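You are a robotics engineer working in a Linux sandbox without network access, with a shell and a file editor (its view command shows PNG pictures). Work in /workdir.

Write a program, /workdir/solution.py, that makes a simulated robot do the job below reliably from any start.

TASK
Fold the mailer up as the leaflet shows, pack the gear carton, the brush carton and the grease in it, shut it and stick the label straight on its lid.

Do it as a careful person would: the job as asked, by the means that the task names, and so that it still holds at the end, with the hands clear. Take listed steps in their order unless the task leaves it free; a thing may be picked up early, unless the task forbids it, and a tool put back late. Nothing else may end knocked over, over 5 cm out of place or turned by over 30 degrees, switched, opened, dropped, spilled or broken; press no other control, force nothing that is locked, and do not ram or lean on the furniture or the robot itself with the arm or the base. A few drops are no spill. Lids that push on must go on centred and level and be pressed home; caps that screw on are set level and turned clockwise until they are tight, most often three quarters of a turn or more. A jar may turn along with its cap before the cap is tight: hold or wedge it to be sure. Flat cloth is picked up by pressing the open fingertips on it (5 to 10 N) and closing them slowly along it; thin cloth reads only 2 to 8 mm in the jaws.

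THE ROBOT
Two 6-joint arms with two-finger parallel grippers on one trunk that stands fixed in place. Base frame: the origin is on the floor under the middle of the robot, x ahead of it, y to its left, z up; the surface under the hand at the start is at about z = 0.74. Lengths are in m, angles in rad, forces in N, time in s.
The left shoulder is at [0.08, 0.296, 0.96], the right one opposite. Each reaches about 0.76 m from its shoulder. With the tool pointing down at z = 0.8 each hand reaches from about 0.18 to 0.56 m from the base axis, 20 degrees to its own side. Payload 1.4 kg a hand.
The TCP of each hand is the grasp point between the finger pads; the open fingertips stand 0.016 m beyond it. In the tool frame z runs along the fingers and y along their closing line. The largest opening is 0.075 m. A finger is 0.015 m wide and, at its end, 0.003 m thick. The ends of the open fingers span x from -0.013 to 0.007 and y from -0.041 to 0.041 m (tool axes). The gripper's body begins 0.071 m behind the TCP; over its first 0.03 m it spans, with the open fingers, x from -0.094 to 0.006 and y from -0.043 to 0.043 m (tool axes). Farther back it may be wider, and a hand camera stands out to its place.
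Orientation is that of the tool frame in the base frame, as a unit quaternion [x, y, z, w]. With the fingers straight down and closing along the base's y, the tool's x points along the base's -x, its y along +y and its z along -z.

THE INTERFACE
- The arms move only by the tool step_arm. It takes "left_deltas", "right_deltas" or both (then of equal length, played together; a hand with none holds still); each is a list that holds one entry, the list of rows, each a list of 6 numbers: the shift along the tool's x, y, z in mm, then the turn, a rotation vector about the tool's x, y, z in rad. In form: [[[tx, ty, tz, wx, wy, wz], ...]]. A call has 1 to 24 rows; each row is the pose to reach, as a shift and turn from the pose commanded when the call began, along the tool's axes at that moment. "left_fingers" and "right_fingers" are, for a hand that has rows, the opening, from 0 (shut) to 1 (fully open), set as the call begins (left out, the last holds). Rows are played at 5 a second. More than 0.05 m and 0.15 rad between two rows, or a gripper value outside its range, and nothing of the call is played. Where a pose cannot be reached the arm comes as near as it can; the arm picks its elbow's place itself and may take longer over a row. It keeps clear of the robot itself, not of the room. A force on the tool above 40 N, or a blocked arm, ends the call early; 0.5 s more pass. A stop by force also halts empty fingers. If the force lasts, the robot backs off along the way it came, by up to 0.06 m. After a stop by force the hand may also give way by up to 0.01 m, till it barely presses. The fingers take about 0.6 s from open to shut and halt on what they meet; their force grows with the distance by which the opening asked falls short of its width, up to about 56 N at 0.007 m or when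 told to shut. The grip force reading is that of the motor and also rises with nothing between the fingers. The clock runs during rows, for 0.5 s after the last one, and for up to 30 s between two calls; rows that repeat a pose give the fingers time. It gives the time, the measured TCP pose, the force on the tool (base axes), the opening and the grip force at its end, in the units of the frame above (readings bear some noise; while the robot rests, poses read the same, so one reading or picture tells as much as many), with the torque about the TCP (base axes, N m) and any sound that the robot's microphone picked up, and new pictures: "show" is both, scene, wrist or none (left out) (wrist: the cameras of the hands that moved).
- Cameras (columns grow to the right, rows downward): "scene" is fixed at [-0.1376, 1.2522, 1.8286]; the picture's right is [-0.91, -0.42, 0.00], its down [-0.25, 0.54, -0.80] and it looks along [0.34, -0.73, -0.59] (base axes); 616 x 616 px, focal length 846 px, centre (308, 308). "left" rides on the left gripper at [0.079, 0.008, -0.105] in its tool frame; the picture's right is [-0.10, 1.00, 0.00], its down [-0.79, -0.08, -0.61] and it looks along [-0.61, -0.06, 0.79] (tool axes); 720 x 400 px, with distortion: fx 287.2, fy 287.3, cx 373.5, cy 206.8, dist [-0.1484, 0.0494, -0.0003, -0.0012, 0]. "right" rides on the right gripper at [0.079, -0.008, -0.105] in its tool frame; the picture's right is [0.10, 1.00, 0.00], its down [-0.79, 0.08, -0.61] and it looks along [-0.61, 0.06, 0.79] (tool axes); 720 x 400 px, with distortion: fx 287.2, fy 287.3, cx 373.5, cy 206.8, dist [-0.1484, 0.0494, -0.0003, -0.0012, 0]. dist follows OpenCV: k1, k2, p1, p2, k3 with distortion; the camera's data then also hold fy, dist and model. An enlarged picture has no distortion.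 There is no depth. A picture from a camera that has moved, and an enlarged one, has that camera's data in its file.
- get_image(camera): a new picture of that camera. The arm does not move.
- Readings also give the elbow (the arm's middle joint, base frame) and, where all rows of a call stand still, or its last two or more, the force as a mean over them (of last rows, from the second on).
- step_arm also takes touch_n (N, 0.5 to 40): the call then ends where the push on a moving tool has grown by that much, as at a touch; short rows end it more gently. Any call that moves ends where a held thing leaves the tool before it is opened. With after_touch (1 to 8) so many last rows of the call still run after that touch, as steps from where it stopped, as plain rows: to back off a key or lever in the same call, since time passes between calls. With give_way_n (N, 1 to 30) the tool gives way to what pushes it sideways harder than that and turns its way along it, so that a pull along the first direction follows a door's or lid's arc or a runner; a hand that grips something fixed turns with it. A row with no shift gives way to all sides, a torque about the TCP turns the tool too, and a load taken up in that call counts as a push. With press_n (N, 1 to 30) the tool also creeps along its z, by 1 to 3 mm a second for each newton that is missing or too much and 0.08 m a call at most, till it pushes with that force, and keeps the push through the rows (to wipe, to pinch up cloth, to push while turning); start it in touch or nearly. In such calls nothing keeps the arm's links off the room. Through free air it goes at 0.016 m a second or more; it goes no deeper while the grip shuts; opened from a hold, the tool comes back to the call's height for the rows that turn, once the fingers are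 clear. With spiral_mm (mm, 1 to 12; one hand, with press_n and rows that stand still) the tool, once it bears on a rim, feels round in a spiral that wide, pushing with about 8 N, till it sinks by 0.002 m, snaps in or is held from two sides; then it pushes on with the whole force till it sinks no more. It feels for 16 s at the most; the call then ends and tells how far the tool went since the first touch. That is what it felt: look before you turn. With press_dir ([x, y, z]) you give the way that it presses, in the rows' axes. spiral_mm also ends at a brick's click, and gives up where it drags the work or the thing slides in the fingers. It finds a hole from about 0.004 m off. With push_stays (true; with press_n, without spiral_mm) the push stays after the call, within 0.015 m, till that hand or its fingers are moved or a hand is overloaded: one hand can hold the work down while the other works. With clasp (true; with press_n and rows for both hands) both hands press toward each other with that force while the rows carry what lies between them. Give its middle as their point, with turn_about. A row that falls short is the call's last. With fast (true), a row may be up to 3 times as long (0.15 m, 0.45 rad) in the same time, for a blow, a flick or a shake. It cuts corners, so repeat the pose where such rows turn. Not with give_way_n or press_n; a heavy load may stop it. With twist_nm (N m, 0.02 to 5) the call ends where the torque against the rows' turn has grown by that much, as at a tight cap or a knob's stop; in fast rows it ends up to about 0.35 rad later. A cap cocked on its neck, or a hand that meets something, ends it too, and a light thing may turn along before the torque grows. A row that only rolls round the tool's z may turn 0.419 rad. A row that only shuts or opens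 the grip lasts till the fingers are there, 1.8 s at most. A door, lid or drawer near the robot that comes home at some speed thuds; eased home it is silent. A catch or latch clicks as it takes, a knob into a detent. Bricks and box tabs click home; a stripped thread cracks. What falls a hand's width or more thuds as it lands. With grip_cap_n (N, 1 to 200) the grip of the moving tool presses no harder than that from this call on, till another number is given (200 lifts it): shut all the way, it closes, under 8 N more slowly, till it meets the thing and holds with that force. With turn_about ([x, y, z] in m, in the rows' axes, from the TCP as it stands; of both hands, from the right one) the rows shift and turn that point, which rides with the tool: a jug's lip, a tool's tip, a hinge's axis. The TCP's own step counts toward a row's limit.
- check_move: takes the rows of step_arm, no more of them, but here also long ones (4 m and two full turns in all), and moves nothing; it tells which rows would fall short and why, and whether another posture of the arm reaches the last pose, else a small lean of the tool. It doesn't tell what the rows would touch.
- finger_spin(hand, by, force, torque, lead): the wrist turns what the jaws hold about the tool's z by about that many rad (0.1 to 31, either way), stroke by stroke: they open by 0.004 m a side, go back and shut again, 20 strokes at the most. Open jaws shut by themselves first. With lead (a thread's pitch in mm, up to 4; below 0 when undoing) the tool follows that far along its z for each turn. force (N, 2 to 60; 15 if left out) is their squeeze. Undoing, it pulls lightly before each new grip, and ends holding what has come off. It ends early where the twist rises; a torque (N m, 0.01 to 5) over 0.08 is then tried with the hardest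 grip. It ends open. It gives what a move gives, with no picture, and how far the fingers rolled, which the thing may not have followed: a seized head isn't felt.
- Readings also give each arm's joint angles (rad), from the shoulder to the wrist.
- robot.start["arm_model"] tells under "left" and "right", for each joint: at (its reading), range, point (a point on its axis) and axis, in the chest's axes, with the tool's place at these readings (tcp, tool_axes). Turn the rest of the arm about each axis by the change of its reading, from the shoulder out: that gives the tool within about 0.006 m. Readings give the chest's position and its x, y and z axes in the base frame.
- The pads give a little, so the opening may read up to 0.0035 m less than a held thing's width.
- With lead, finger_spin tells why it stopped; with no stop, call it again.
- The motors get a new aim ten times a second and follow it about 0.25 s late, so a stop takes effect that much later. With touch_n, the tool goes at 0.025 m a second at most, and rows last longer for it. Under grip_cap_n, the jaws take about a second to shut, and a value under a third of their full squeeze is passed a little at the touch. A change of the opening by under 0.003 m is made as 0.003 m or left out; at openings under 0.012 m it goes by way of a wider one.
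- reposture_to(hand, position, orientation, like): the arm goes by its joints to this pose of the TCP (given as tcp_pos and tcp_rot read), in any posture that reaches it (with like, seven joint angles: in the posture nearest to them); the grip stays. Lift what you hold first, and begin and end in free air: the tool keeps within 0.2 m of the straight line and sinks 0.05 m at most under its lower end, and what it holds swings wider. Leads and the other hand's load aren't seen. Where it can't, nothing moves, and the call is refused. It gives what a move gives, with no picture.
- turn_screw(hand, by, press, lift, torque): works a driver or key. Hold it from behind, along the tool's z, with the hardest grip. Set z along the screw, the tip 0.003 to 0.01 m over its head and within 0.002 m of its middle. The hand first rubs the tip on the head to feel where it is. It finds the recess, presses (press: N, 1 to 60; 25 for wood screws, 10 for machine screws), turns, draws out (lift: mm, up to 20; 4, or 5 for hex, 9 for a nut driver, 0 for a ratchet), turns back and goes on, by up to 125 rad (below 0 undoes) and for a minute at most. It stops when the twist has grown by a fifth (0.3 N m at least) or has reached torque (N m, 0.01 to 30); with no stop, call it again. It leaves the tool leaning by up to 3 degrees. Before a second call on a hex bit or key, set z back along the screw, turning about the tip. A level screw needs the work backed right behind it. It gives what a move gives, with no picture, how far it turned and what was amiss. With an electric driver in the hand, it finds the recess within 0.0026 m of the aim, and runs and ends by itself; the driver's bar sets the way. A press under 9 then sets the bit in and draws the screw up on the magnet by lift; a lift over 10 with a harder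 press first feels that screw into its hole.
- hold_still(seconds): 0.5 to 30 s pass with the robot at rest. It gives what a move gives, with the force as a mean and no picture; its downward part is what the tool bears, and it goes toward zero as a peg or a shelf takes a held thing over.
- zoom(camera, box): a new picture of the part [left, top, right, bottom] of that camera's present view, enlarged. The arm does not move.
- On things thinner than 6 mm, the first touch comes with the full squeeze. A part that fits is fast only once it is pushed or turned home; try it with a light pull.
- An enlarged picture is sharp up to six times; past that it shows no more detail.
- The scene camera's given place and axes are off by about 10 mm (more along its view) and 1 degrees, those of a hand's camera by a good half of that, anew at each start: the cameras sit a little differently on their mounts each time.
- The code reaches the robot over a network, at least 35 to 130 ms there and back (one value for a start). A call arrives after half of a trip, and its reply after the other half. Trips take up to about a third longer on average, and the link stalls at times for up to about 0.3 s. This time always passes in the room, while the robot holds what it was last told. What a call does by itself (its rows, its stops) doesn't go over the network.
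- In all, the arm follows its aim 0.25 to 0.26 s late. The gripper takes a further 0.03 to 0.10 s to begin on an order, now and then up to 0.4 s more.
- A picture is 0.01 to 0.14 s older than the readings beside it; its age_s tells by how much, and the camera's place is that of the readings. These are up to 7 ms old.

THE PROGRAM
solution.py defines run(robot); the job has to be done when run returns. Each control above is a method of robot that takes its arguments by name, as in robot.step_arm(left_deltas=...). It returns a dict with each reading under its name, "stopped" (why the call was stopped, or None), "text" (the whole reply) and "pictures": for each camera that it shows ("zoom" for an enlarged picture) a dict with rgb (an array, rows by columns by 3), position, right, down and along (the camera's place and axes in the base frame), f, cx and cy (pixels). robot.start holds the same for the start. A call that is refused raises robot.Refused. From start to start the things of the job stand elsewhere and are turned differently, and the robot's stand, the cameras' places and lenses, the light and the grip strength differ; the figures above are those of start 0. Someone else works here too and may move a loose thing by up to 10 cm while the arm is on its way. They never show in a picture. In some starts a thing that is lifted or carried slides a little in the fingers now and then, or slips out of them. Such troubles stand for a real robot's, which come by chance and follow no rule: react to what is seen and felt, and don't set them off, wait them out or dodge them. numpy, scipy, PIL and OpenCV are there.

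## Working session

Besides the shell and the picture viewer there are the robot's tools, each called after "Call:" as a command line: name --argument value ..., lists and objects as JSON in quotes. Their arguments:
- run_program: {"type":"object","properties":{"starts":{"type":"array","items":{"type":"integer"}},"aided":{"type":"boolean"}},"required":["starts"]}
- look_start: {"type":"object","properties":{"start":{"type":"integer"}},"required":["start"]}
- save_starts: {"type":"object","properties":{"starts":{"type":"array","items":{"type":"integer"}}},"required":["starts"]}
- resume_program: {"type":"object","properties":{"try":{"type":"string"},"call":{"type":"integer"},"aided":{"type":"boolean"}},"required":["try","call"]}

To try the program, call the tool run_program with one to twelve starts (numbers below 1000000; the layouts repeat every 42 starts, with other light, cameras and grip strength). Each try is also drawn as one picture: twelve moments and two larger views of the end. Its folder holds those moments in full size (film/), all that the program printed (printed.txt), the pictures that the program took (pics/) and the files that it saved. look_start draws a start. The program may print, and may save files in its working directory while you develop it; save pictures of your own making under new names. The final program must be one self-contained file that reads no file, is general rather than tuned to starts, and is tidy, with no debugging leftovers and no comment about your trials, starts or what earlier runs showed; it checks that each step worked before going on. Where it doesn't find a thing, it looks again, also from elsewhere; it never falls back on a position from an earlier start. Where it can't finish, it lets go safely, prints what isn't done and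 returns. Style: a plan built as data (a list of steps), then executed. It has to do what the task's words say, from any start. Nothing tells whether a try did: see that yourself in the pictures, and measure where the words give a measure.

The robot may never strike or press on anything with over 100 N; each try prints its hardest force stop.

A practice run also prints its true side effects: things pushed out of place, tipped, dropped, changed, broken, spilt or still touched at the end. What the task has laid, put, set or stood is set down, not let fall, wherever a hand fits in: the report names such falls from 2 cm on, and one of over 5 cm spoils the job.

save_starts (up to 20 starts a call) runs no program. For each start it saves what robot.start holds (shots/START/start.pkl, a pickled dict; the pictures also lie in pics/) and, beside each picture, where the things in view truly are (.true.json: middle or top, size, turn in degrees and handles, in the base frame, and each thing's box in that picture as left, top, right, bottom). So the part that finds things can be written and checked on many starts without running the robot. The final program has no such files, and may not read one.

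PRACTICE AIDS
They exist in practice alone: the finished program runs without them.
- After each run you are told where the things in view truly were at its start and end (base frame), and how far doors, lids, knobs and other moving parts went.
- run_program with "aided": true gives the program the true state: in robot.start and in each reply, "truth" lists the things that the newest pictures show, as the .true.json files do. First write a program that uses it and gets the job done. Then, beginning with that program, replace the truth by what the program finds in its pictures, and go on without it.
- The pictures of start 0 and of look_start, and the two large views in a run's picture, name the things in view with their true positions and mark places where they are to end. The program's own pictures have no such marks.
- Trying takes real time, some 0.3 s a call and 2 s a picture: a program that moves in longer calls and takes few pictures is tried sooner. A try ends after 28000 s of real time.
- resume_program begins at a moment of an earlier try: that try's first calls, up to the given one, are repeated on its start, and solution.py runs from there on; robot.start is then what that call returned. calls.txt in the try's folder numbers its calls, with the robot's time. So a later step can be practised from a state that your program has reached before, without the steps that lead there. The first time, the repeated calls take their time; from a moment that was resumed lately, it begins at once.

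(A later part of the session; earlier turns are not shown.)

```bash
cd /workdir; wc -l src/*.py dev/*.py; cat src/o_plan.py
```

```text
   118 src/a_math.py
   124 src/b_card.py
   153 src/c_view.py
   290 src/d_arm.py
   154 src/e_body.py
   259 src/f_hand.py
   328 src/g_moves.py
   159 src/h_rehearse.py
    87 src/hh_grasp.py
   125 src/i_route.py
   155 src/j_pilot.py
   112 src/k_things.py
   233 src/m_job.py
    87 src/n_survey.py
   219 src/o_plan.py
    30 dev/base0.py
    38 dev/bot1.py
    23 dev/coll.py
    41 dev/dry.py
    13 dev/e1.py
    60 dev/e1_old.py
    25 dev/e2.py
    39 dev/e3.py
    40 dev/e4.py
    17 dev/e_tilt.py
    22 dev/feas.py
    18 dev/geo.py
   162 dev/harness.py
    58 dev/job.py
    37 dev/k0.py
   109 dev/kin.py
    17 dev/lay.py
     6 dev/lib.py
    26 dev/lib0.py
    14 dev/mont.py
    13 dev/outl.py
    24 dev/rect.py
    13 dev/rooms.py
    10 dev/survey.py
    13 dev/t1.py
    11 dev/t10.py
    17 dev/t12.py
    14 dev/t13.py
    25 dev/t14.py
     8 dev/t15.py
    20 dev/t16.py
    16 dev/t17.py
    17 dev/t18.py
    16 dev/t19.py
    24 dev/t2.py
    39 dev/t20.py
    10 dev/t21.py
    31 dev/t22.py
    18 dev/t23.py
    84 dev/t3.py
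    33 dev/t30.py
    11 dev/t31.py
    20 dev/t32.py
    10 dev/t33.py
    10 dev/t4.py
     7 dev/t40.py
    17 dev/t41.py
     8 dev/t42.py
    14 dev/t5.py
    15 dev/t6.py
    20 dev/t7.py
    16 dev/t8.py
    15 dev/t9.py
    17 dev/tops.py
    26 dev/truth.py
    96 dev/vis0.py
  4156 total


# ---------------------------------------------------------------- steps
# A step's moves serve the router's rehearsal too. After each try of a step, the pictures tell whether it is done.

class Fold:
    """Moves that leave some creases at least at the given angles. A fold with a peak goes farther at each new try."""

    def __init__(self, script, goal, peak=None, **fixed):
        self.script, self.goal, self.peak, self.fixed = script, goal, peak, fixed

    def moves(self, angles, hold, attempt=0):
        return self.script(angles, **self.fixed, **({"peak": self.peak + 5 * attempt} if self.peak else {}))

    def reached(self, angles):
        return all(angles[crease] >= least for crease, least in self.goal.items())

    def done(self, job, grip):
        return self.reached(grip.cast.angles(job.room.angles))

    def perform(self, job, grip, attempt):
        moves = grip.cast.moves(self.moves(grip.cast.angles(job.room.angles), grip.hold, attempt))
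        if not any(grip.cast.worker in move.paths for move in moves):
            job.park(grip.cast.worker)
        job.play(moves)
        job.inspect(grip.cast.worker, list(after({}, moves)))


class Pack:
    """An item goes to its slot in the box."""

    def __init__(self, item, x):
        self.item, self.slot = item, hand_at(x, -4, 9, (90, PACK_PITCH, 0))

    def moves(self, angles, hold):
        return put_moves(self.slot, KINDS[self.item].size[0], 72)

    def reached(self, angles):
        return False

    def done(self, job, grip):
        return self.item in job.packed

    def perform(self, job, grip, attempt):
        room = job.room

        def choose():
            if not packing_grasp(room, self.item):
                job.set_aside(self.item, room.box, room.angles, [(rehearse(grip, [self], room.angles), room.box[None])])
            return [packing_grasp(room, self.item)]

        if self.item in room.items:
            job.pick_up(self.item, choose)
            job.play(grip.cast.moves(self.moves(room.angles, None)))
            job.pilot.loads[PACKER] = NO_LOAD
        job.check_packed(self.item)


class Stick:
    """The label goes from the feeder onto the lid."""

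    def __init__(self, pinch):
        self.pinch, self.stuck = pinch, False
        self.place = LID_TOP @ pose([pinch.cast.side * LABEL_MIDDLE * MM, -LABEL_LENGTH / 2, 0])

    def moves(self, angles, hold):
        return lay_label_moves(self.place, self.pinch.skew) + smooth_label_moves(self.place)

    def reached(self, angles):
        return False

    def done(self, job, grip):
        return self.stuck

    def perform(self, job, grip, attempt):
        cast, slope, skew = self.pinch
        job.inspect(LABELLER)
        job.park(other_hand(LABELLER))
        job.find("label")
        job.play(cast.moves(take_label_moves(slope, skew)), job.room.label)
        job.pilot.loads[LABELLER] = LABEL_LOAD
        job.study_label()
        job.play(cast.moves(lay_label_moves(self.place, skew)))
        job.pilot.loads[LABELLER] = NO_LOAD
        job.play(cast.moves(smooth_label_moves(self.place)))
        job.inspect(LABELLER, ["lid"])
        self.stuck = True


class Phase:
    """Steps that are done with one grip at one place, and the holds that can carry the mailer there."""

    def __init__(self, title, steps, holds=(None,), sides=(1, -1), workers=HANDS, carriers=(), regrips=1):
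        self.title, self.steps, self.regrips = title, steps, regrips
        self.grips = [Grip(Cast(worker, side), hold) for worker in workers for side in sides for hold in holds]
        self.carriers = [Grip(cast, hold) for cast in CASTS for hold in carriers]
        self.packs = [step.item for step in steps if isinstance(step, Pack)]

    def steps_left(self, grip, angles):
        return [step for step in self.steps if not step.reached(grip.cast.angles(angles))] or self.steps[-1:]


def build_plan(pinch):
    """The leaflet's steps. Moves are written for the right side; side -1 mirrors them."""
    ears = [Fold(ear_moves, {f"right {end} ear": 78}, 161, end=end) for end in ("front", "back")]
    raise_side = Fold(raise_side_moves, {"right outer": 32})
    lock_side = Fold(lock_side_moves, {"right outer": 80, "right top": 60, "right inner": 80})
    wing = Fold(wing_moves, {"right wing": 78}, 152)
    wall = [WALL_PINCH]
    return [
        Phase("lift the front wall", [Fold(lift_front_moves, {"front": 26}, 78)], BRIDGES[:1], carriers=BRIDGES, regrips=3),
        Phase("lift the back wall", [Fold(lift_back_moves, {"back": 28}, 88)], BRIDGES[:1], carriers=BRIDGES, regrips=2),
        Phase("raise the front wall", [Fold(front_moves, {"front": 74}, 148)], [FLOOR_PIN], carriers=BRIDGES),
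        Phase("raise the back wall", [Fold(back_moves, {"back": 78}, 150)], [FLAP_PIN], carriers=wall),
        Phase("turn in the right ears", ears, wall, [1], carriers=wall),
        Phase("turn in the left ears", ears, wall, [-1], carriers=wall),
        Phase("roll and lock the left wall", [raise_side, Fold(square_back_moves, {"back": 84}, 93), lock_side], wall, [-1], carriers=wall),
        Phase("roll and lock the right wall", [raise_side, lock_side], wall, [1], carriers=wall),
        Phase("pack the three items", [Pack(item, x) for item, x in zip(ITEMS, (-49, -1, 49))], workers=[PACKER], carriers=wall),
        Phase("turn in the lid's right wing", [wing], [TUCK_PINCH], [1], carriers=wall),
        Phase("turn in the lid's left wing", [wing, Fold(bend_tuck_moves, {"tuck": 25}, 74)], [TUCK_PINCH], [-1]),
        Phase("lower the lid", [Fold(lower_lid_moves, {"lid": 32})]),
        Phase("tuck the flap in", [Fold(curl_tuck_moves, {"tuck": 50}, 114), Fold(tuck_in_moves, {"lid": 60, "tuck": 88}, 116)], [BACKSTOP]),
        Phase("press the lid home", [Fold(press_lid_moves, {"lid": 87})]),
        Phase("stick the label on", [Stick(pinch)], sides=[pinch.cast.side], workers=[LABELLER], carriers=[CLASP]),
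    ]


# ---------------------------------------------------------------- carrying the plan out

class Foreman:
    """Takes the job through the plan's phases, and finds a new route whenever the mailer has left the old one."""

    def __init__(self, job, plan):
        self.job, self.plan, self.stops = job, list(plan), []

    def on_route(self):
        room, stop = self.job.room, self.stops[0]
        if stop.legs:
            return apart(room.box, stop.legs[0].boxes[0]) < 0.02
        return not self.plan[0].carriers or (apart(room.box, stop.box) < 0.025 and self.margin() > 0.002)

    def margin(self):
        """The room for the rest of this phase, with the mailer as it now lies."""
        room, grip = self.job.room, self.stops[0].grip
        rehearsal = rehearse(grip, self.plan[0].steps_left(grip, room.angles), room.angles)
        return min([rehearsal.margins(room, room.box[None])[0]]
                   + [rehearsal.footprint_margins(item, room.box[None])[0] + 0.004 for item in room.items.values()])

    def route(self):
        stops, aside = Router(self.job.room, self.plan).best()
        if not stops and not (self.stops and not self.stops[0].legs):
            raise Failed("the hands find no place at which to fold the mailer")
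        self.stops = stops or self.stops
        sweeps = [(stop.rehearsal, stop.box[None]) for stop in self.stops]
        sweeps += [(leg.rehearsal, leg.boxes) for stop in self.stops for leg in stop.legs]
        for name in aside if stops else ():
            packing = next(stop for phase, stop in zip(self.plan, self.stops) if phase.packs)
            self.job.set_aside(name, packing.box, packing.rehearsal.start, sweeps)

    def arrive(self):
        for _ in range(3):
            if not self.stops or not self.on_route():
                self.route()
            while self.stops[0].legs and self.on_route():
                self.job.take(self.stops[0].legs[0].grip)
                if self.on_route():
                    self.job.carry(self.stops[0].legs.pop(0))
            if not self.stops[0].legs and self.on_route():
                return

    def work(self):
        job, grip = self.job, self.stops[0].grip
        for step in self.plan[0].steps:
            for attempt in range(4):
                if step.done(job, grip):
                    break
                if attempt == 3:
                    raise Failed("the card doesn't stay as it should")
                if attempt and self.plan[0].carriers and self.margin() < 0:
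                    raise Failed("the hands have no room here")
                if job.grip != grip:
                    job.take(grip)
                    if grip.hold in (WALL_PINCH, TUCK_PINCH):
                        job.inspect(grip.cast.worker)
                step.perform(job, grip, attempt)

    def carry_out(self):
        setbacks = 0
        while self.plan:
            try:
                if setbacks:
                    self.job.let_go()
                    self.job.inspect(min(HANDS, key=self.job.pilot.distance_to_box), CREASES)
                self.arrive()
                self.work()
            except Failed as trouble:
                setbacks += 1
                print(f"Setback at '{self.plan[0].title}': {trouble}")
                if setbacks > 3:
                    raise
            else:
                setbacks = 0
                del self.plan[0], self.stops[0]


def run(robot):
    job, foreman = Job(robot), None
    try:
        get_ready(job)
        foreman = Foreman(job, build_plan(label_pinch_for(job.room)))
        foreman.carry_out()
    except (Failed, robot.Refused) as trouble:
        left = ", ".join(phase.title for phase in foreman.plan) if foreman else "the whole job"
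        print(f"Stopped because {trouble}. Not done: {left}.")
    with suppress(Failed, robot.Refused):
        job.let_go()
        for name in HANDS:
            job.park(name)
```

```bash
cd /workdir; cat src/g_moves.py
```

```text
# ---------------------------------------------------------------- folding the walls

def over_finger(under, away, then):
    """The holder lifts its end of the blank, a finger goes under it, and the floor is pressed on the bench again."""
    grip, lean = BRIDGES[0].tip, hinge(np.array([-0.215, 0, 0]), [0, 1, 0], -5.7 * DEG)
    brace = then[1] * [-1, -1, 0]
    return [Move({WORKER: [raised(away, 80), raised(away, 25)]}, fingers={WORKER: 0.0}), Move({HOLDER: grip}, rest=0),
            Move({HOLDER: lean @ grip}, 0.005, lean=lean, span=Bridge.span),
            Move({WORKER: [away, under]}, 0.007),
            Move({HOLDER: [(grip, brace), (grip, brace + press(11))], WORKER: then}, 0.004, lean=np.eye(4))]


def lift_front_moves(angles, peak=78):
    """The finger wedges the wall up by its edge, in two strokes since a fresh crease is stiff."""
    contact = ("front", (62, -104), (62, -113), {0: (90, 25, -38)})
    path = arc(angles, "front", contact, 28, peak, 3.0, 2.0)
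    back = slack(arc(angles, "front", contact, peak - 6, spring_back(peak) - 15))
    under = shifted(path[0][0], 0, -7, 0)
    return over_finger(under, shifted(under, 0, -22, 0), path[0]) \
        + [Move({WORKER: path[1:]}, 0.006, card={"front": 40}, dwell=1), Move({WORKER: slack(path[::-1])}, 0.01),
           Move({WORKER: path}, 0.006, card={"front": peak}, dwell=1),
           Move({WORKER: back + [shifted(back[-1], 0, -15, 50)]}, 0.012, card={"front": spring_back(peak)})]


def front_moves(angles, peak=148):
    """The finger's flank pushes the wall's edge until the wall is steep, then the fingertips press it down."""
    contact = ("front", (45, -104), (45, -113), {30: (90, 30, -22), 100: (90, 30, -5)})
    path = arc(angles, "front", contact, angles["front"], peak, 2.6, 3.0)
    first = shifted(path[0][0], 0, -8, -2)
    back = slack(arc(angles, "front", contact, peak - 6, spring_back(peak) - 15))
    return [Move({WORKER: [raised(first, 70), raised(first, 8), first]}, fingers={WORKER: 0.0}),
            Move({WORKER: [path[0][0]] + path[:2]}, 0.005), Move({WORKER: path[2:4]}, 0.006),
            Move({WORKER: path[4:8]}, 0.006, card={"front": 85}),
            Move({WORKER: path[8:]}, 0.007, card={"front": peak}, exact=True, dwell=3),
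            Move({WORKER: back + [raised(back[-1], 50)]}, 0.015, card={"front": spring_back(peak)})]


BACK_STANCES = {27: (0, 10, 55), 90: (30, 10, 30), 150: (50, 0, 20)}
TUCK_CONTACT = ("tuck", (55, 242), (77, 242), BACK_STANCES)


def lifting_tuck(angles, last):
    """Path that swings the back wall up by the tuck flap, with a push that keeps the finger under the flap."""
    return [(tip, push + [-0.7, 0, 0]) for tip, push in arc({**angles, "lid": 9}, "back", TUCK_CONTACT, angles["back"], last, 1.2)]


def lift_back_moves(angles, peak=88):
    under = hand_at(62, 242, 6, BACK_STANCES[27])
    back = slack(arc(angles, "back", TUCK_CONTACT, peak, spring_back(peak) - 14))
    return over_finger(under, shifted(under, 38, 0, 0), (under, np.array([-0.7, 0, 0.5]))) \
        + [Move({WORKER: lifting_tuck({**angles, "back": 4}, peak)}, 0.014, card={"back": peak}, dwell=1),
           Move({WORKER: back + [shifted(back[-1], 50, 0, 15)]}, 0.025, card={"back": spring_back(peak)})]


def back_moves(angles, peak=150):
    """The finger lifts the tuck flap from its side, slides down the lid and presses the wall."""
    now, stances = angles["back"], BACK_STANCES
    wall = ("back", (50, 102), (50, 102), stances)
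    first = arc(angles, "back", TUCK_CONTACT, now - 8, now - 8)[0][0]
    away = shifted(first, 45, 0, 3)
    rise = lifting_tuck(angles, 90)
    over = [arc({**angles, "lid": 3}, "back", ("lid", (50, y), (82, 222), stances), angle, angle, force)[0]
            for y, angle, force in ((185, 112, 1.0), (170, 124, 1.1), (145, 130, 1.4), (120, 133, 2.0))]
    over += arc(angles, "back", wall, 135, 135, 3.0) + arc(angles, "back", wall, peak, peak, 14)
    back = slack(arc(angles, "back", wall, peak - 6, 125))
    back += slack(arc(angles, "back", ("lid", (50, 185), (82, 222), stances), 112, spring_back(peak) - 15))
    return [Move({WORKER: [raised(away, 60), away, first]}, fingers={WORKER: 0.0}),
            Move({WORKER: rise}, 0.018, card={"back": 92}), Move({WORKER: over[:-1]}, 0.014, card={"back": 140}),
            Move({WORKER: over[-1]}, 0.014, card={"back": peak}, dwell=3),
            Move({WORKER: back}, 0.02, card={"back": spring_back(peak)}, rest=0),
            Move({WORKER: shifted(back[-1], 60, 0, 20)}, 0.02)]


def ear_moves(angles, end, peak=161):
    """Push an ear round from its outer face, far enough for it to spring back to square."""
    ear, sign = f"right {end} ear", 1 if end == "back" else -1
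    stances = {0: (0, 30, 40), 70: (0, 32, 30), 120: (0, 45, 30)} if end == "back" else {0: (100, 45, 0)}
    contact = (ear, (133, 78 * sign), (133, 92 * sign), stances)
    path = arc(angles, ear, contact, angles[ear], peak, 1.0)
    back = slack(arc(angles, ear, contact, peak - 8, spring_back(peak) - 25))
    first = shifted(path[0][0], 0, 9 * sign, 0)
    if end == "back":
        way_in = [shifted(first, 60, -25, 70), shifted(first, 45, 0, 25), shifted(first, 25, 0, 3)]
    else:
        way_in = [raised(first, 70)]
    return [Move({WORKER: way_in + [first]}, 0.02, fingers={WORKER: 0.0}),
            Move({WORKER: path}, 0.008, card={ear: peak}, exact=True, dwell=2),
            Move({WORKER: back + [shifted(back[-1], 20, -15 * sign, 55)]}, 0.012, card={ear: spring_back(peak)})]


def square_back_moves(angles, peak=93):
    """Folding the ears leaves the back wall leaning; a push on the lid's wing stands it up again."""
    contact = ("right wing", (115, 178), (130, 178), {0: (10, 25, 48)})
    path = arc({**angles, "lid": 6, "right wing": 6}, "back", contact, angles["back"], peak, 0.8)
    first = slack(arc(angles, "back", contact, angles["back"] - 8, angles["back"] - 8))[0]
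    last = slack(arc(angles, "back", contact, 76, 76))[0]
    return [Move({WORKER: [shifted(first, 60, -50, 30), shifted(first, 45, 0, 15), first]}, fingers={WORKER: 0.0}),
            Move({WORKER: path}, 0.014, card={"back": peak}, exact=True),
            Move({WORKER: [last, shifted(last, 50, 0, 15)]}, 0.012, card={"back": 87})]


SIDE_CONTACT = ("right inner", (190, -10), (212, -10), {15: (0, 25, 40), 50: (0, 30, 42), 90: (0, 38, 22)})


def raise_side_moves(angles):
    """The holder tips the box back so that a finger gets under the side flap's end and swings it upright."""
    grip, give = WALL_PINCH.tip, 0 if angles["left inner"] > 45 else 12
    tipped = [tilted(HALF_DEPTH, -24 * share) @ hinge(np.array([0, -HALF_DEPTH * MM, 0]), [1, 0, 0], give * share * DEG) @ grip
              for share in (0, 0.5, 1)]
    path = arc(angles, "right outer", SIDE_CONTACT, 14, 97, 0.9, 0.4)
    back = slack(arc(angles, "right outer", SIDE_CONTACT, 85, 35))
    under = hand_at(198, -26, 7, (0, 25, 42))
    away = shifted(under, 36, 0, 0)
    return [Move({WORKER: [raised(away, 100), raised(away, 50)]}, fingers={WORKER: 0.0}),
            Move({HOLDER: tipped}, 0.006, lean=tilted(HALF_DEPTH, -24)),
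            Move({WORKER: [away, under]}, 0.01),
            Move({HOLDER: [tipped[2], tipped[1], raised(grip, 2)], WORKER: [under, raised(under, 5), path[0]]}, 0.005,
                 card={"right outer": 14}, lean=np.eye(4)),
            Move({HOLDER: (grip, press(8))}),
            Move({WORKER: path}, 0.014, card={"right outer": 97}, dwell=2),
            Move({WORKER: back + [shifted(back[-1], 15, 0, 60)]}, 0.025, card={"right outer": 50})]


def astride(width):
    return hand_at(96.5 - width / 2, -6, 20, (0, 38, 0), (3, 0))


def roll_side_moves(angles):
    """One finger rolls the inner wall over and down, the other comes down behind the outer wall; then they shut."""
    wide = 52

    def rolled(roll):
        top = min(0.7 * roll, 88)
        return {"right outer": 91, "right top": top, "right inner": roll - top}

    def rolling(roll, width=wide, reach=191):
        frame = panel_frames(rolled(roll))["right inner"]
        x, _, z = apply(frame, np.array([reach, 0, -1.4]) * MM) / MM + [0, 0, 1.4]
        pad = x + np.interp(roll, (60, 110), (2.5, 0))
        tip = hand_at(pad, -6, z, (0, 38, np.interp(roll, (0, 70), (22, 0))), (3, width / 2))
        return tip, np.interp(roll, (0, 40), (1, 2.2)) * frame[:3, 2] if roll < 125 else press(2.5)

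    flat = {**angles, "right top": 0, "right inner": 0}
    rise = [(tip @ pose([0, -wide / 2 * MM, 0]), push)
            for tip, push in arc(flat, "right outer", SIDE_CONTACT, min(angles["right outer"], 55) - 7, 91, 0.8)]
    first = rise[0][0]
    return [Move({WORKER: [shifted(first, 45, 0, 45), shifted(first, 25, 0, 15), first]},
                 fingers={WORKER: wide * MM}, grip_cap_n=200),
            Move({WORKER: rise}, 0.014, card=rolled(0)),
            Move({WORKER: [rolling(roll) for roll in range(10, 51, 10)]}, 0.007, card=rolled(50)),
            Move({WORKER: [rolling(roll) for roll in range(60, 101, 10)]}, 0.007, card=rolled(100)),
            Move({WORKER: rolling(120, 48, 195)}, 0.005, {WORKER: 0.048}),
            Move({WORKER: rolling(138, 42, 200)}, 0.005, {WORKER: 0.042}),
            Move({WORKER: rolling(152, 36, 206)}, 0.005, {WORKER: 0.036}),
            Move({WORKER: (astride(27), press(1))}, 0.003, {WORKER: 0.027}),
            Move({WORKER: (astride(19), press(1))}, 0.003, {WORKER: 0.019}, {"right outer": 90, "right top": 82, "right inner": 98})]


def seat_moves(width):
    """Squeeze the rolled wall, bear down on it and ease the grip: the tabs pass over their slots and click in."""
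    grip = astride(12)
    return [Move({WORKER: astride(14)}, 0.003, {WORKER: 0.014}, clicks=2),
            Move({WORKER: (grip, press(2))}, fingers={WORKER: 0.0}, span=(0.005, 0.018), clicks=2, grip_cap_n=20, rest=4),
            Move({WORKER: (grip, press(12))}, clicks=2),
            Move({WORKER: (grip, press(6))}, 0.003, {WORKER: width * MM}, clicks=2, grip_cap_n=200, rest=3),
            Move({WORKER: grip}, dwell=1, clicks=2)]


def lock_side_moves(angles):
    grip = astride(12)
    return roll_side_moves(angles) + [move for width in (12, 11, 13, 10) for move in seat_moves(width)] \
        + [Move({WORKER: grip}, fingers={WORKER: 0.028}, grip_cap_n=200, rest=2),
           Move({WORKER: [raised(grip, 50), raised(grip, 95)]}, 0.02)]


# ---------------------------------------------------------------- packing

def hover_move(grasp, width):
    return Move({WORKER: raised(grasp, 70)}, fingers={WORKER: min(width + 0.026, 0.075)}, grip_cap_n=200, rest=2)


def pick_moves(grasp, width):
    return [Move({WORKER: raised(grasp, 35)}, rest=0), Move({WORKER: grasp}, 0.008),
            Move({WORKER: grasp}, fingers={WORKER: 0.0}, span=(width - 0.007, width + 0.003), grip_cap_n=18, rest=6),
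            Move({WORKER: [raised(grasp, 15), raised(grasp, 35)]}, 0.015, span=(width - 0.007, width + 0.003), carrying=True)]


def put_moves(grasp, width, rise):
    return [Move({WORKER: [raised(grasp, rise), raised(grasp, 15)]}, 0.02, carrying=True),
            Move({WORKER: (grasp, press(1))}, 0.004, carrying=True),
            Move({WORKER: grasp}, fingers={WORKER: width + 0.008}, grip_cap_n=200, rest=2),
            Move({WORKER: [raised(grasp, 25), raised(grasp, max(rise, 60))]}, 0.015)]


# ---------------------------------------------------------------- wings, tuck flap and lid

def wing_moves(angles, peak=152):
    """Push a wing round from behind, far enough for it to spring back to about square."""
    wing = "right wing"
    contact = (wing, (121, 181), (130, 181), {0: (90, 45, 0), 90: (75, 45, -12), 150: (55, 50, -15)})
    path = arc(angles, wing, contact, angles[wing], peak, 1.8)
    back = slack(arc(angles, wing, contact, peak - 8, spring_back(peak) - 25))
    first = shifted(path[0][0], 0, 10, 0)
    return [Move({WORKER: [shifted(first, 60, -30, 20), shifted(first, 45, 0, 10), first]}, 0.02, {WORKER: 0.0}),
            Move({WORKER: path}, 0.008, card={wing: peak}, exact=True, dwell=2),
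            Move({WORKER: back + [shifted(back[-1], 50, -20, 20)]}, 0.012, card={wing: spring_back(peak)})]


def bend_tuck_moves(angles, peak=74):
    rest = spring_back(peak)
    return [Move({HOLDER: [(TUCK_PINCH.bent(bend), press(3)) for bend in np.linspace(0, peak, 9)]}, 0.012,
                 card={"tuck": peak}, dwell=2),
            Move({HOLDER: [TUCK_PINCH.bent(bend) for bend in np.linspace(peak, rest, 5)]}, 0.012, card={"tuck": rest})]


def on_tuck(angles, lid, tuck, force=0.0):
    """The worker's fingertips on the tuck flap's face; the push has a part toward the crease, to hold the lid up."""
    frame = panel_frames({**angles, "lid": lid, "tuck": tuck})["tuck"]
    tip = behind(frame, "tuck", (0, 255), (0, 275), (75, 50, -15))
    return tip, force * (frame[:3, 2] - frame[:3, 1] * max(0.0, np.cos(tuck * DEG)))


def lower_lid_moves(angles):
    """Swing the lid down far enough for it to spring back to half open."""
    now = angles["tuck"]
    first = on_tuck(angles, angles["lid"] - 4, now)[0]
    down = [on_tuck(angles, lid, now + lid / 6, 0.3 + lid / 110) for lid in np.linspace(angles["lid"], 76, 9)]
    up = [on_tuck(angles, lid, now)[0] for lid in (66, 55, 42, 34)]
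    return [Move({WORKER: [shifted(first, 110, 0, 25), shifted(first, 30, 0, 20), first]}, 0.02, {WORKER: 0.0}),
            Move({WORKER: down}, 0.014, card={"lid": 76}, dwell=1),
            Move({WORKER: up + [shifted(up[-1], 20, -45, 0)]}, 0.014, card={"lid": 41})]


def curl_tuck_moves(angles, peak=114):
    """The finger's flank pushes the tuck flap's edge toward the lid's hinge, which bends the flap under."""
    def on_edge(lid, tuck, force=0.0):
        edge = apply(panel_frames({**angles, "lid": lid, "tuck": tuck})["tuck"], [0, 0.2755, 0])
        tip = hand_at(-14, edge[1] / MM - 7, edge[2] / MM - 14, (90, 40, -6))
        return tip, force * unit(np.array([0, HALF_DEPTH, WALL]) * MM - edge)

    path = [on_edge(*stage) for stage in np.linspace((angles["lid"], angles["tuck"], 0.8), (42, peak, 2.8), 9)]
    back = [on_edge(*stage)[0] for stage in np.linspace((42, peak), (42, spring_back(peak) - 10), 4)]
    first = shifted(path[0][0], 0, -12, 0)
    return [Move({WORKER: [raised(first, 40), first]}, 0.015, {WORKER: 0.0}),
            Move(BACKSTOP.bracing(path[:5]), 0.005), Move(BACKSTOP.bracing(path[5:]), 0.005, card={"tuck": peak}, dwell=1),
            Move(BACKSTOP.bracing(back + [shifted(back[-1], 0, -15, 0), shifted(back[-1], 0, -15, 45)]), 0.01,
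                 card={"tuck": spring_back(peak)})]


def tuck_in_moves(angles, peak=116):
    """One finger curls the flap and leads it in behind the front wall, while the other takes the lid down."""
    def leading(y, z, width):
        return hand_at(-4, y, z, (85, 48, -20), (CORNER[0], width / 2))

    def curling(lid, tuck, force=0.0):
        face = panel_frames({**angles, "lid": lid, "tuck": tuck})["tuck"]
        _, y, z = apply(face, [0, 0.265, -CARD / 2]) / MM
        return leading(y, z + 1.4, 56), force * (face[:3, 2] - face[:3, 1] * max(0.0, np.cos(tuck * DEG)))

    lid, now = angles["lid"], angles["tuck"]
    first = curling(lid - 5, now)[0]
    curl = [curling(*stage) for stage in np.linspace((lid, now, 0.3), (50, 80, 1.0), 3)]
    curl += [curling(*stage) for stage in np.linspace((51, 92, 1.6), (53, peak, 2.7), 3)]
    moves = [Move({WORKER: [shifted(first, 0, -10, 20), first]}, 0.012, {WORKER: 0.056}),
             Move(BACKSTOP.bracing(curl[:3]), 0.005), Move(BACKSTOP.bracing(curl[3:]), 0.005, card={"lid": 53, "tuck": peak})]
    for y, z, width, forth, down in ((-42, 73, 52, 2.4, 1.5), (-44, 66, 46, 1.6, 2.5)):
        last = leading(y + 0.6 * (peak - 116), z, width)
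        moves.append(Move(BACKSTOP.bracing((last, np.array([0, forth, -down]))), 0.003, {WORKER: width * MM}))
    return moves + [Move(BACKSTOP.bracing([shifted(last, 0, -12, 3), shifted(last, 0, -20, 15), shifted(last, 0, -24, 55)]),
                         0.006, card={"lid": 70, "tuck": 102})]


def press_lid_moves(angles):
    contact = ("lid", (0, 208), (0, 208), {0: (60, 35, -10)})
    path = arc({**angles, "tuck": 95}, "lid", contact, angles["lid"] - 6, 90, 2.0)
    return [Move({WORKER: [shifted(path[0][0], 0, -45, 15), raised(path[0][0], 15)]}, 0.02, {WORKER: 0.0}),
            Move({WORKER: path}, 0.005, card={"lid": 91, "tuck": 88}), Move({WORKER: (path[-1][0], press(5))}, 0.005, dwell=2),
            Move({WORKER: [path[-1][0], raised(path[-1][0], 40)]}, 0.008)]


# ---------------------------------------------------------------- the label
# Label frame: origin in the middle of the end that stands out over the feeder, y along the label, z up.

LABEL_WIDTH, LABEL_LENGTH = 0.056, 0.080
LID_TOP = pose([0, 0, 57.2 * MM], turn([2.2 * DEG, 0, 0]))
LABEL_MIDDLE = 20.7


def label_pinch(reach, rise, slope, skew):
    """Fingertip pose in the label frame: so far in from the end and so high (mm), pointing down the slope."""
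    return pose(np.array([0, reach, rise]) * MM, hand_axes(90, skew, slope - 90))


def take_label_moves(slope, skew):
    pinch = label_pinch(15, 2, slope, skew)
    away = shifted(pinch, 0, -30, 0)
    return [Move({WORKER: [raised(away, 30), away]}, fingers={WORKER: 0.024}, grip_cap_n=200),
            Move({WORKER: pinch}, 0.005),
            Move({WORKER: pinch}, fingers={WORKER: 0.0}, rest=5),
            Move({WORKER: shifted(pinch, 0, 0, 15)}, 0.003),
            Move({WORKER: shifted(pinch, 0, 10, 40)}, 0.004),
            Move({WORKER: shifted(pinch, 0, 10, 85)}, 0.005)]


def lay_label_moves(place, skew, free=69.0, slope=48):
    """Set the label's far end down, lower the rest about it and draw the lower finger out from under it."""
    def holding(angle, *shift):
        at = label_pinch(80 - free * np.cos(angle * DEG) + (slope - angle) / 40, free * np.sin(angle * DEG), slope - 3, skew)
        return place @ (shifted(at @ pose([0, -0.005, 0]), *shift) if shift else at)

    touch = holding(slope + 2)
    return [Move({WORKER: [raised(touch, 30), raised(touch, 10)]}, 0.02, carrying=True),
            Move({WORKER: [holding(angle) for angle in np.linspace(slope + 2, 5, 7)]}, 0.003, carrying=True),
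            Move({WORKER: holding(5, 0, 0, 0)}, fingers={WORKER: 0.01}, rest=2),
            Move({WORKER: holding(5, 0, -12, -1)}, 0.002), Move({WORKER: holding(5, 0, -30, 0)}, 0.003),
            Move({WORKER: holding(5, 0, -35, 50)}, 0.02)]


def smooth_label_moves(place):
    """Dab the label down from its far end to its near end."""
    tips = [pose(apply(place, [0, y * MM, 0])) @ hand_at(0, 0, 1.4, (0, 15, 0), CORNER) for y in (72, 56, 40, 24, 7)]
    moves = [Move({WORKER: raised(tips[0], 40)}, fingers={WORKER: 0.028})]
    for tip in tips:
        moves += [Move({WORKER: raised(tip, 10)}, 0.02, rest=0), Move({WORKER: [tip, (tip, press(4))]}, 0.005),
                  Move({WORKER: [tip, raised(tip, 10)]}, 0.01, rest=0)]
    return moves + [Move({WORKER: raised(tips[-1], 50)})]
```

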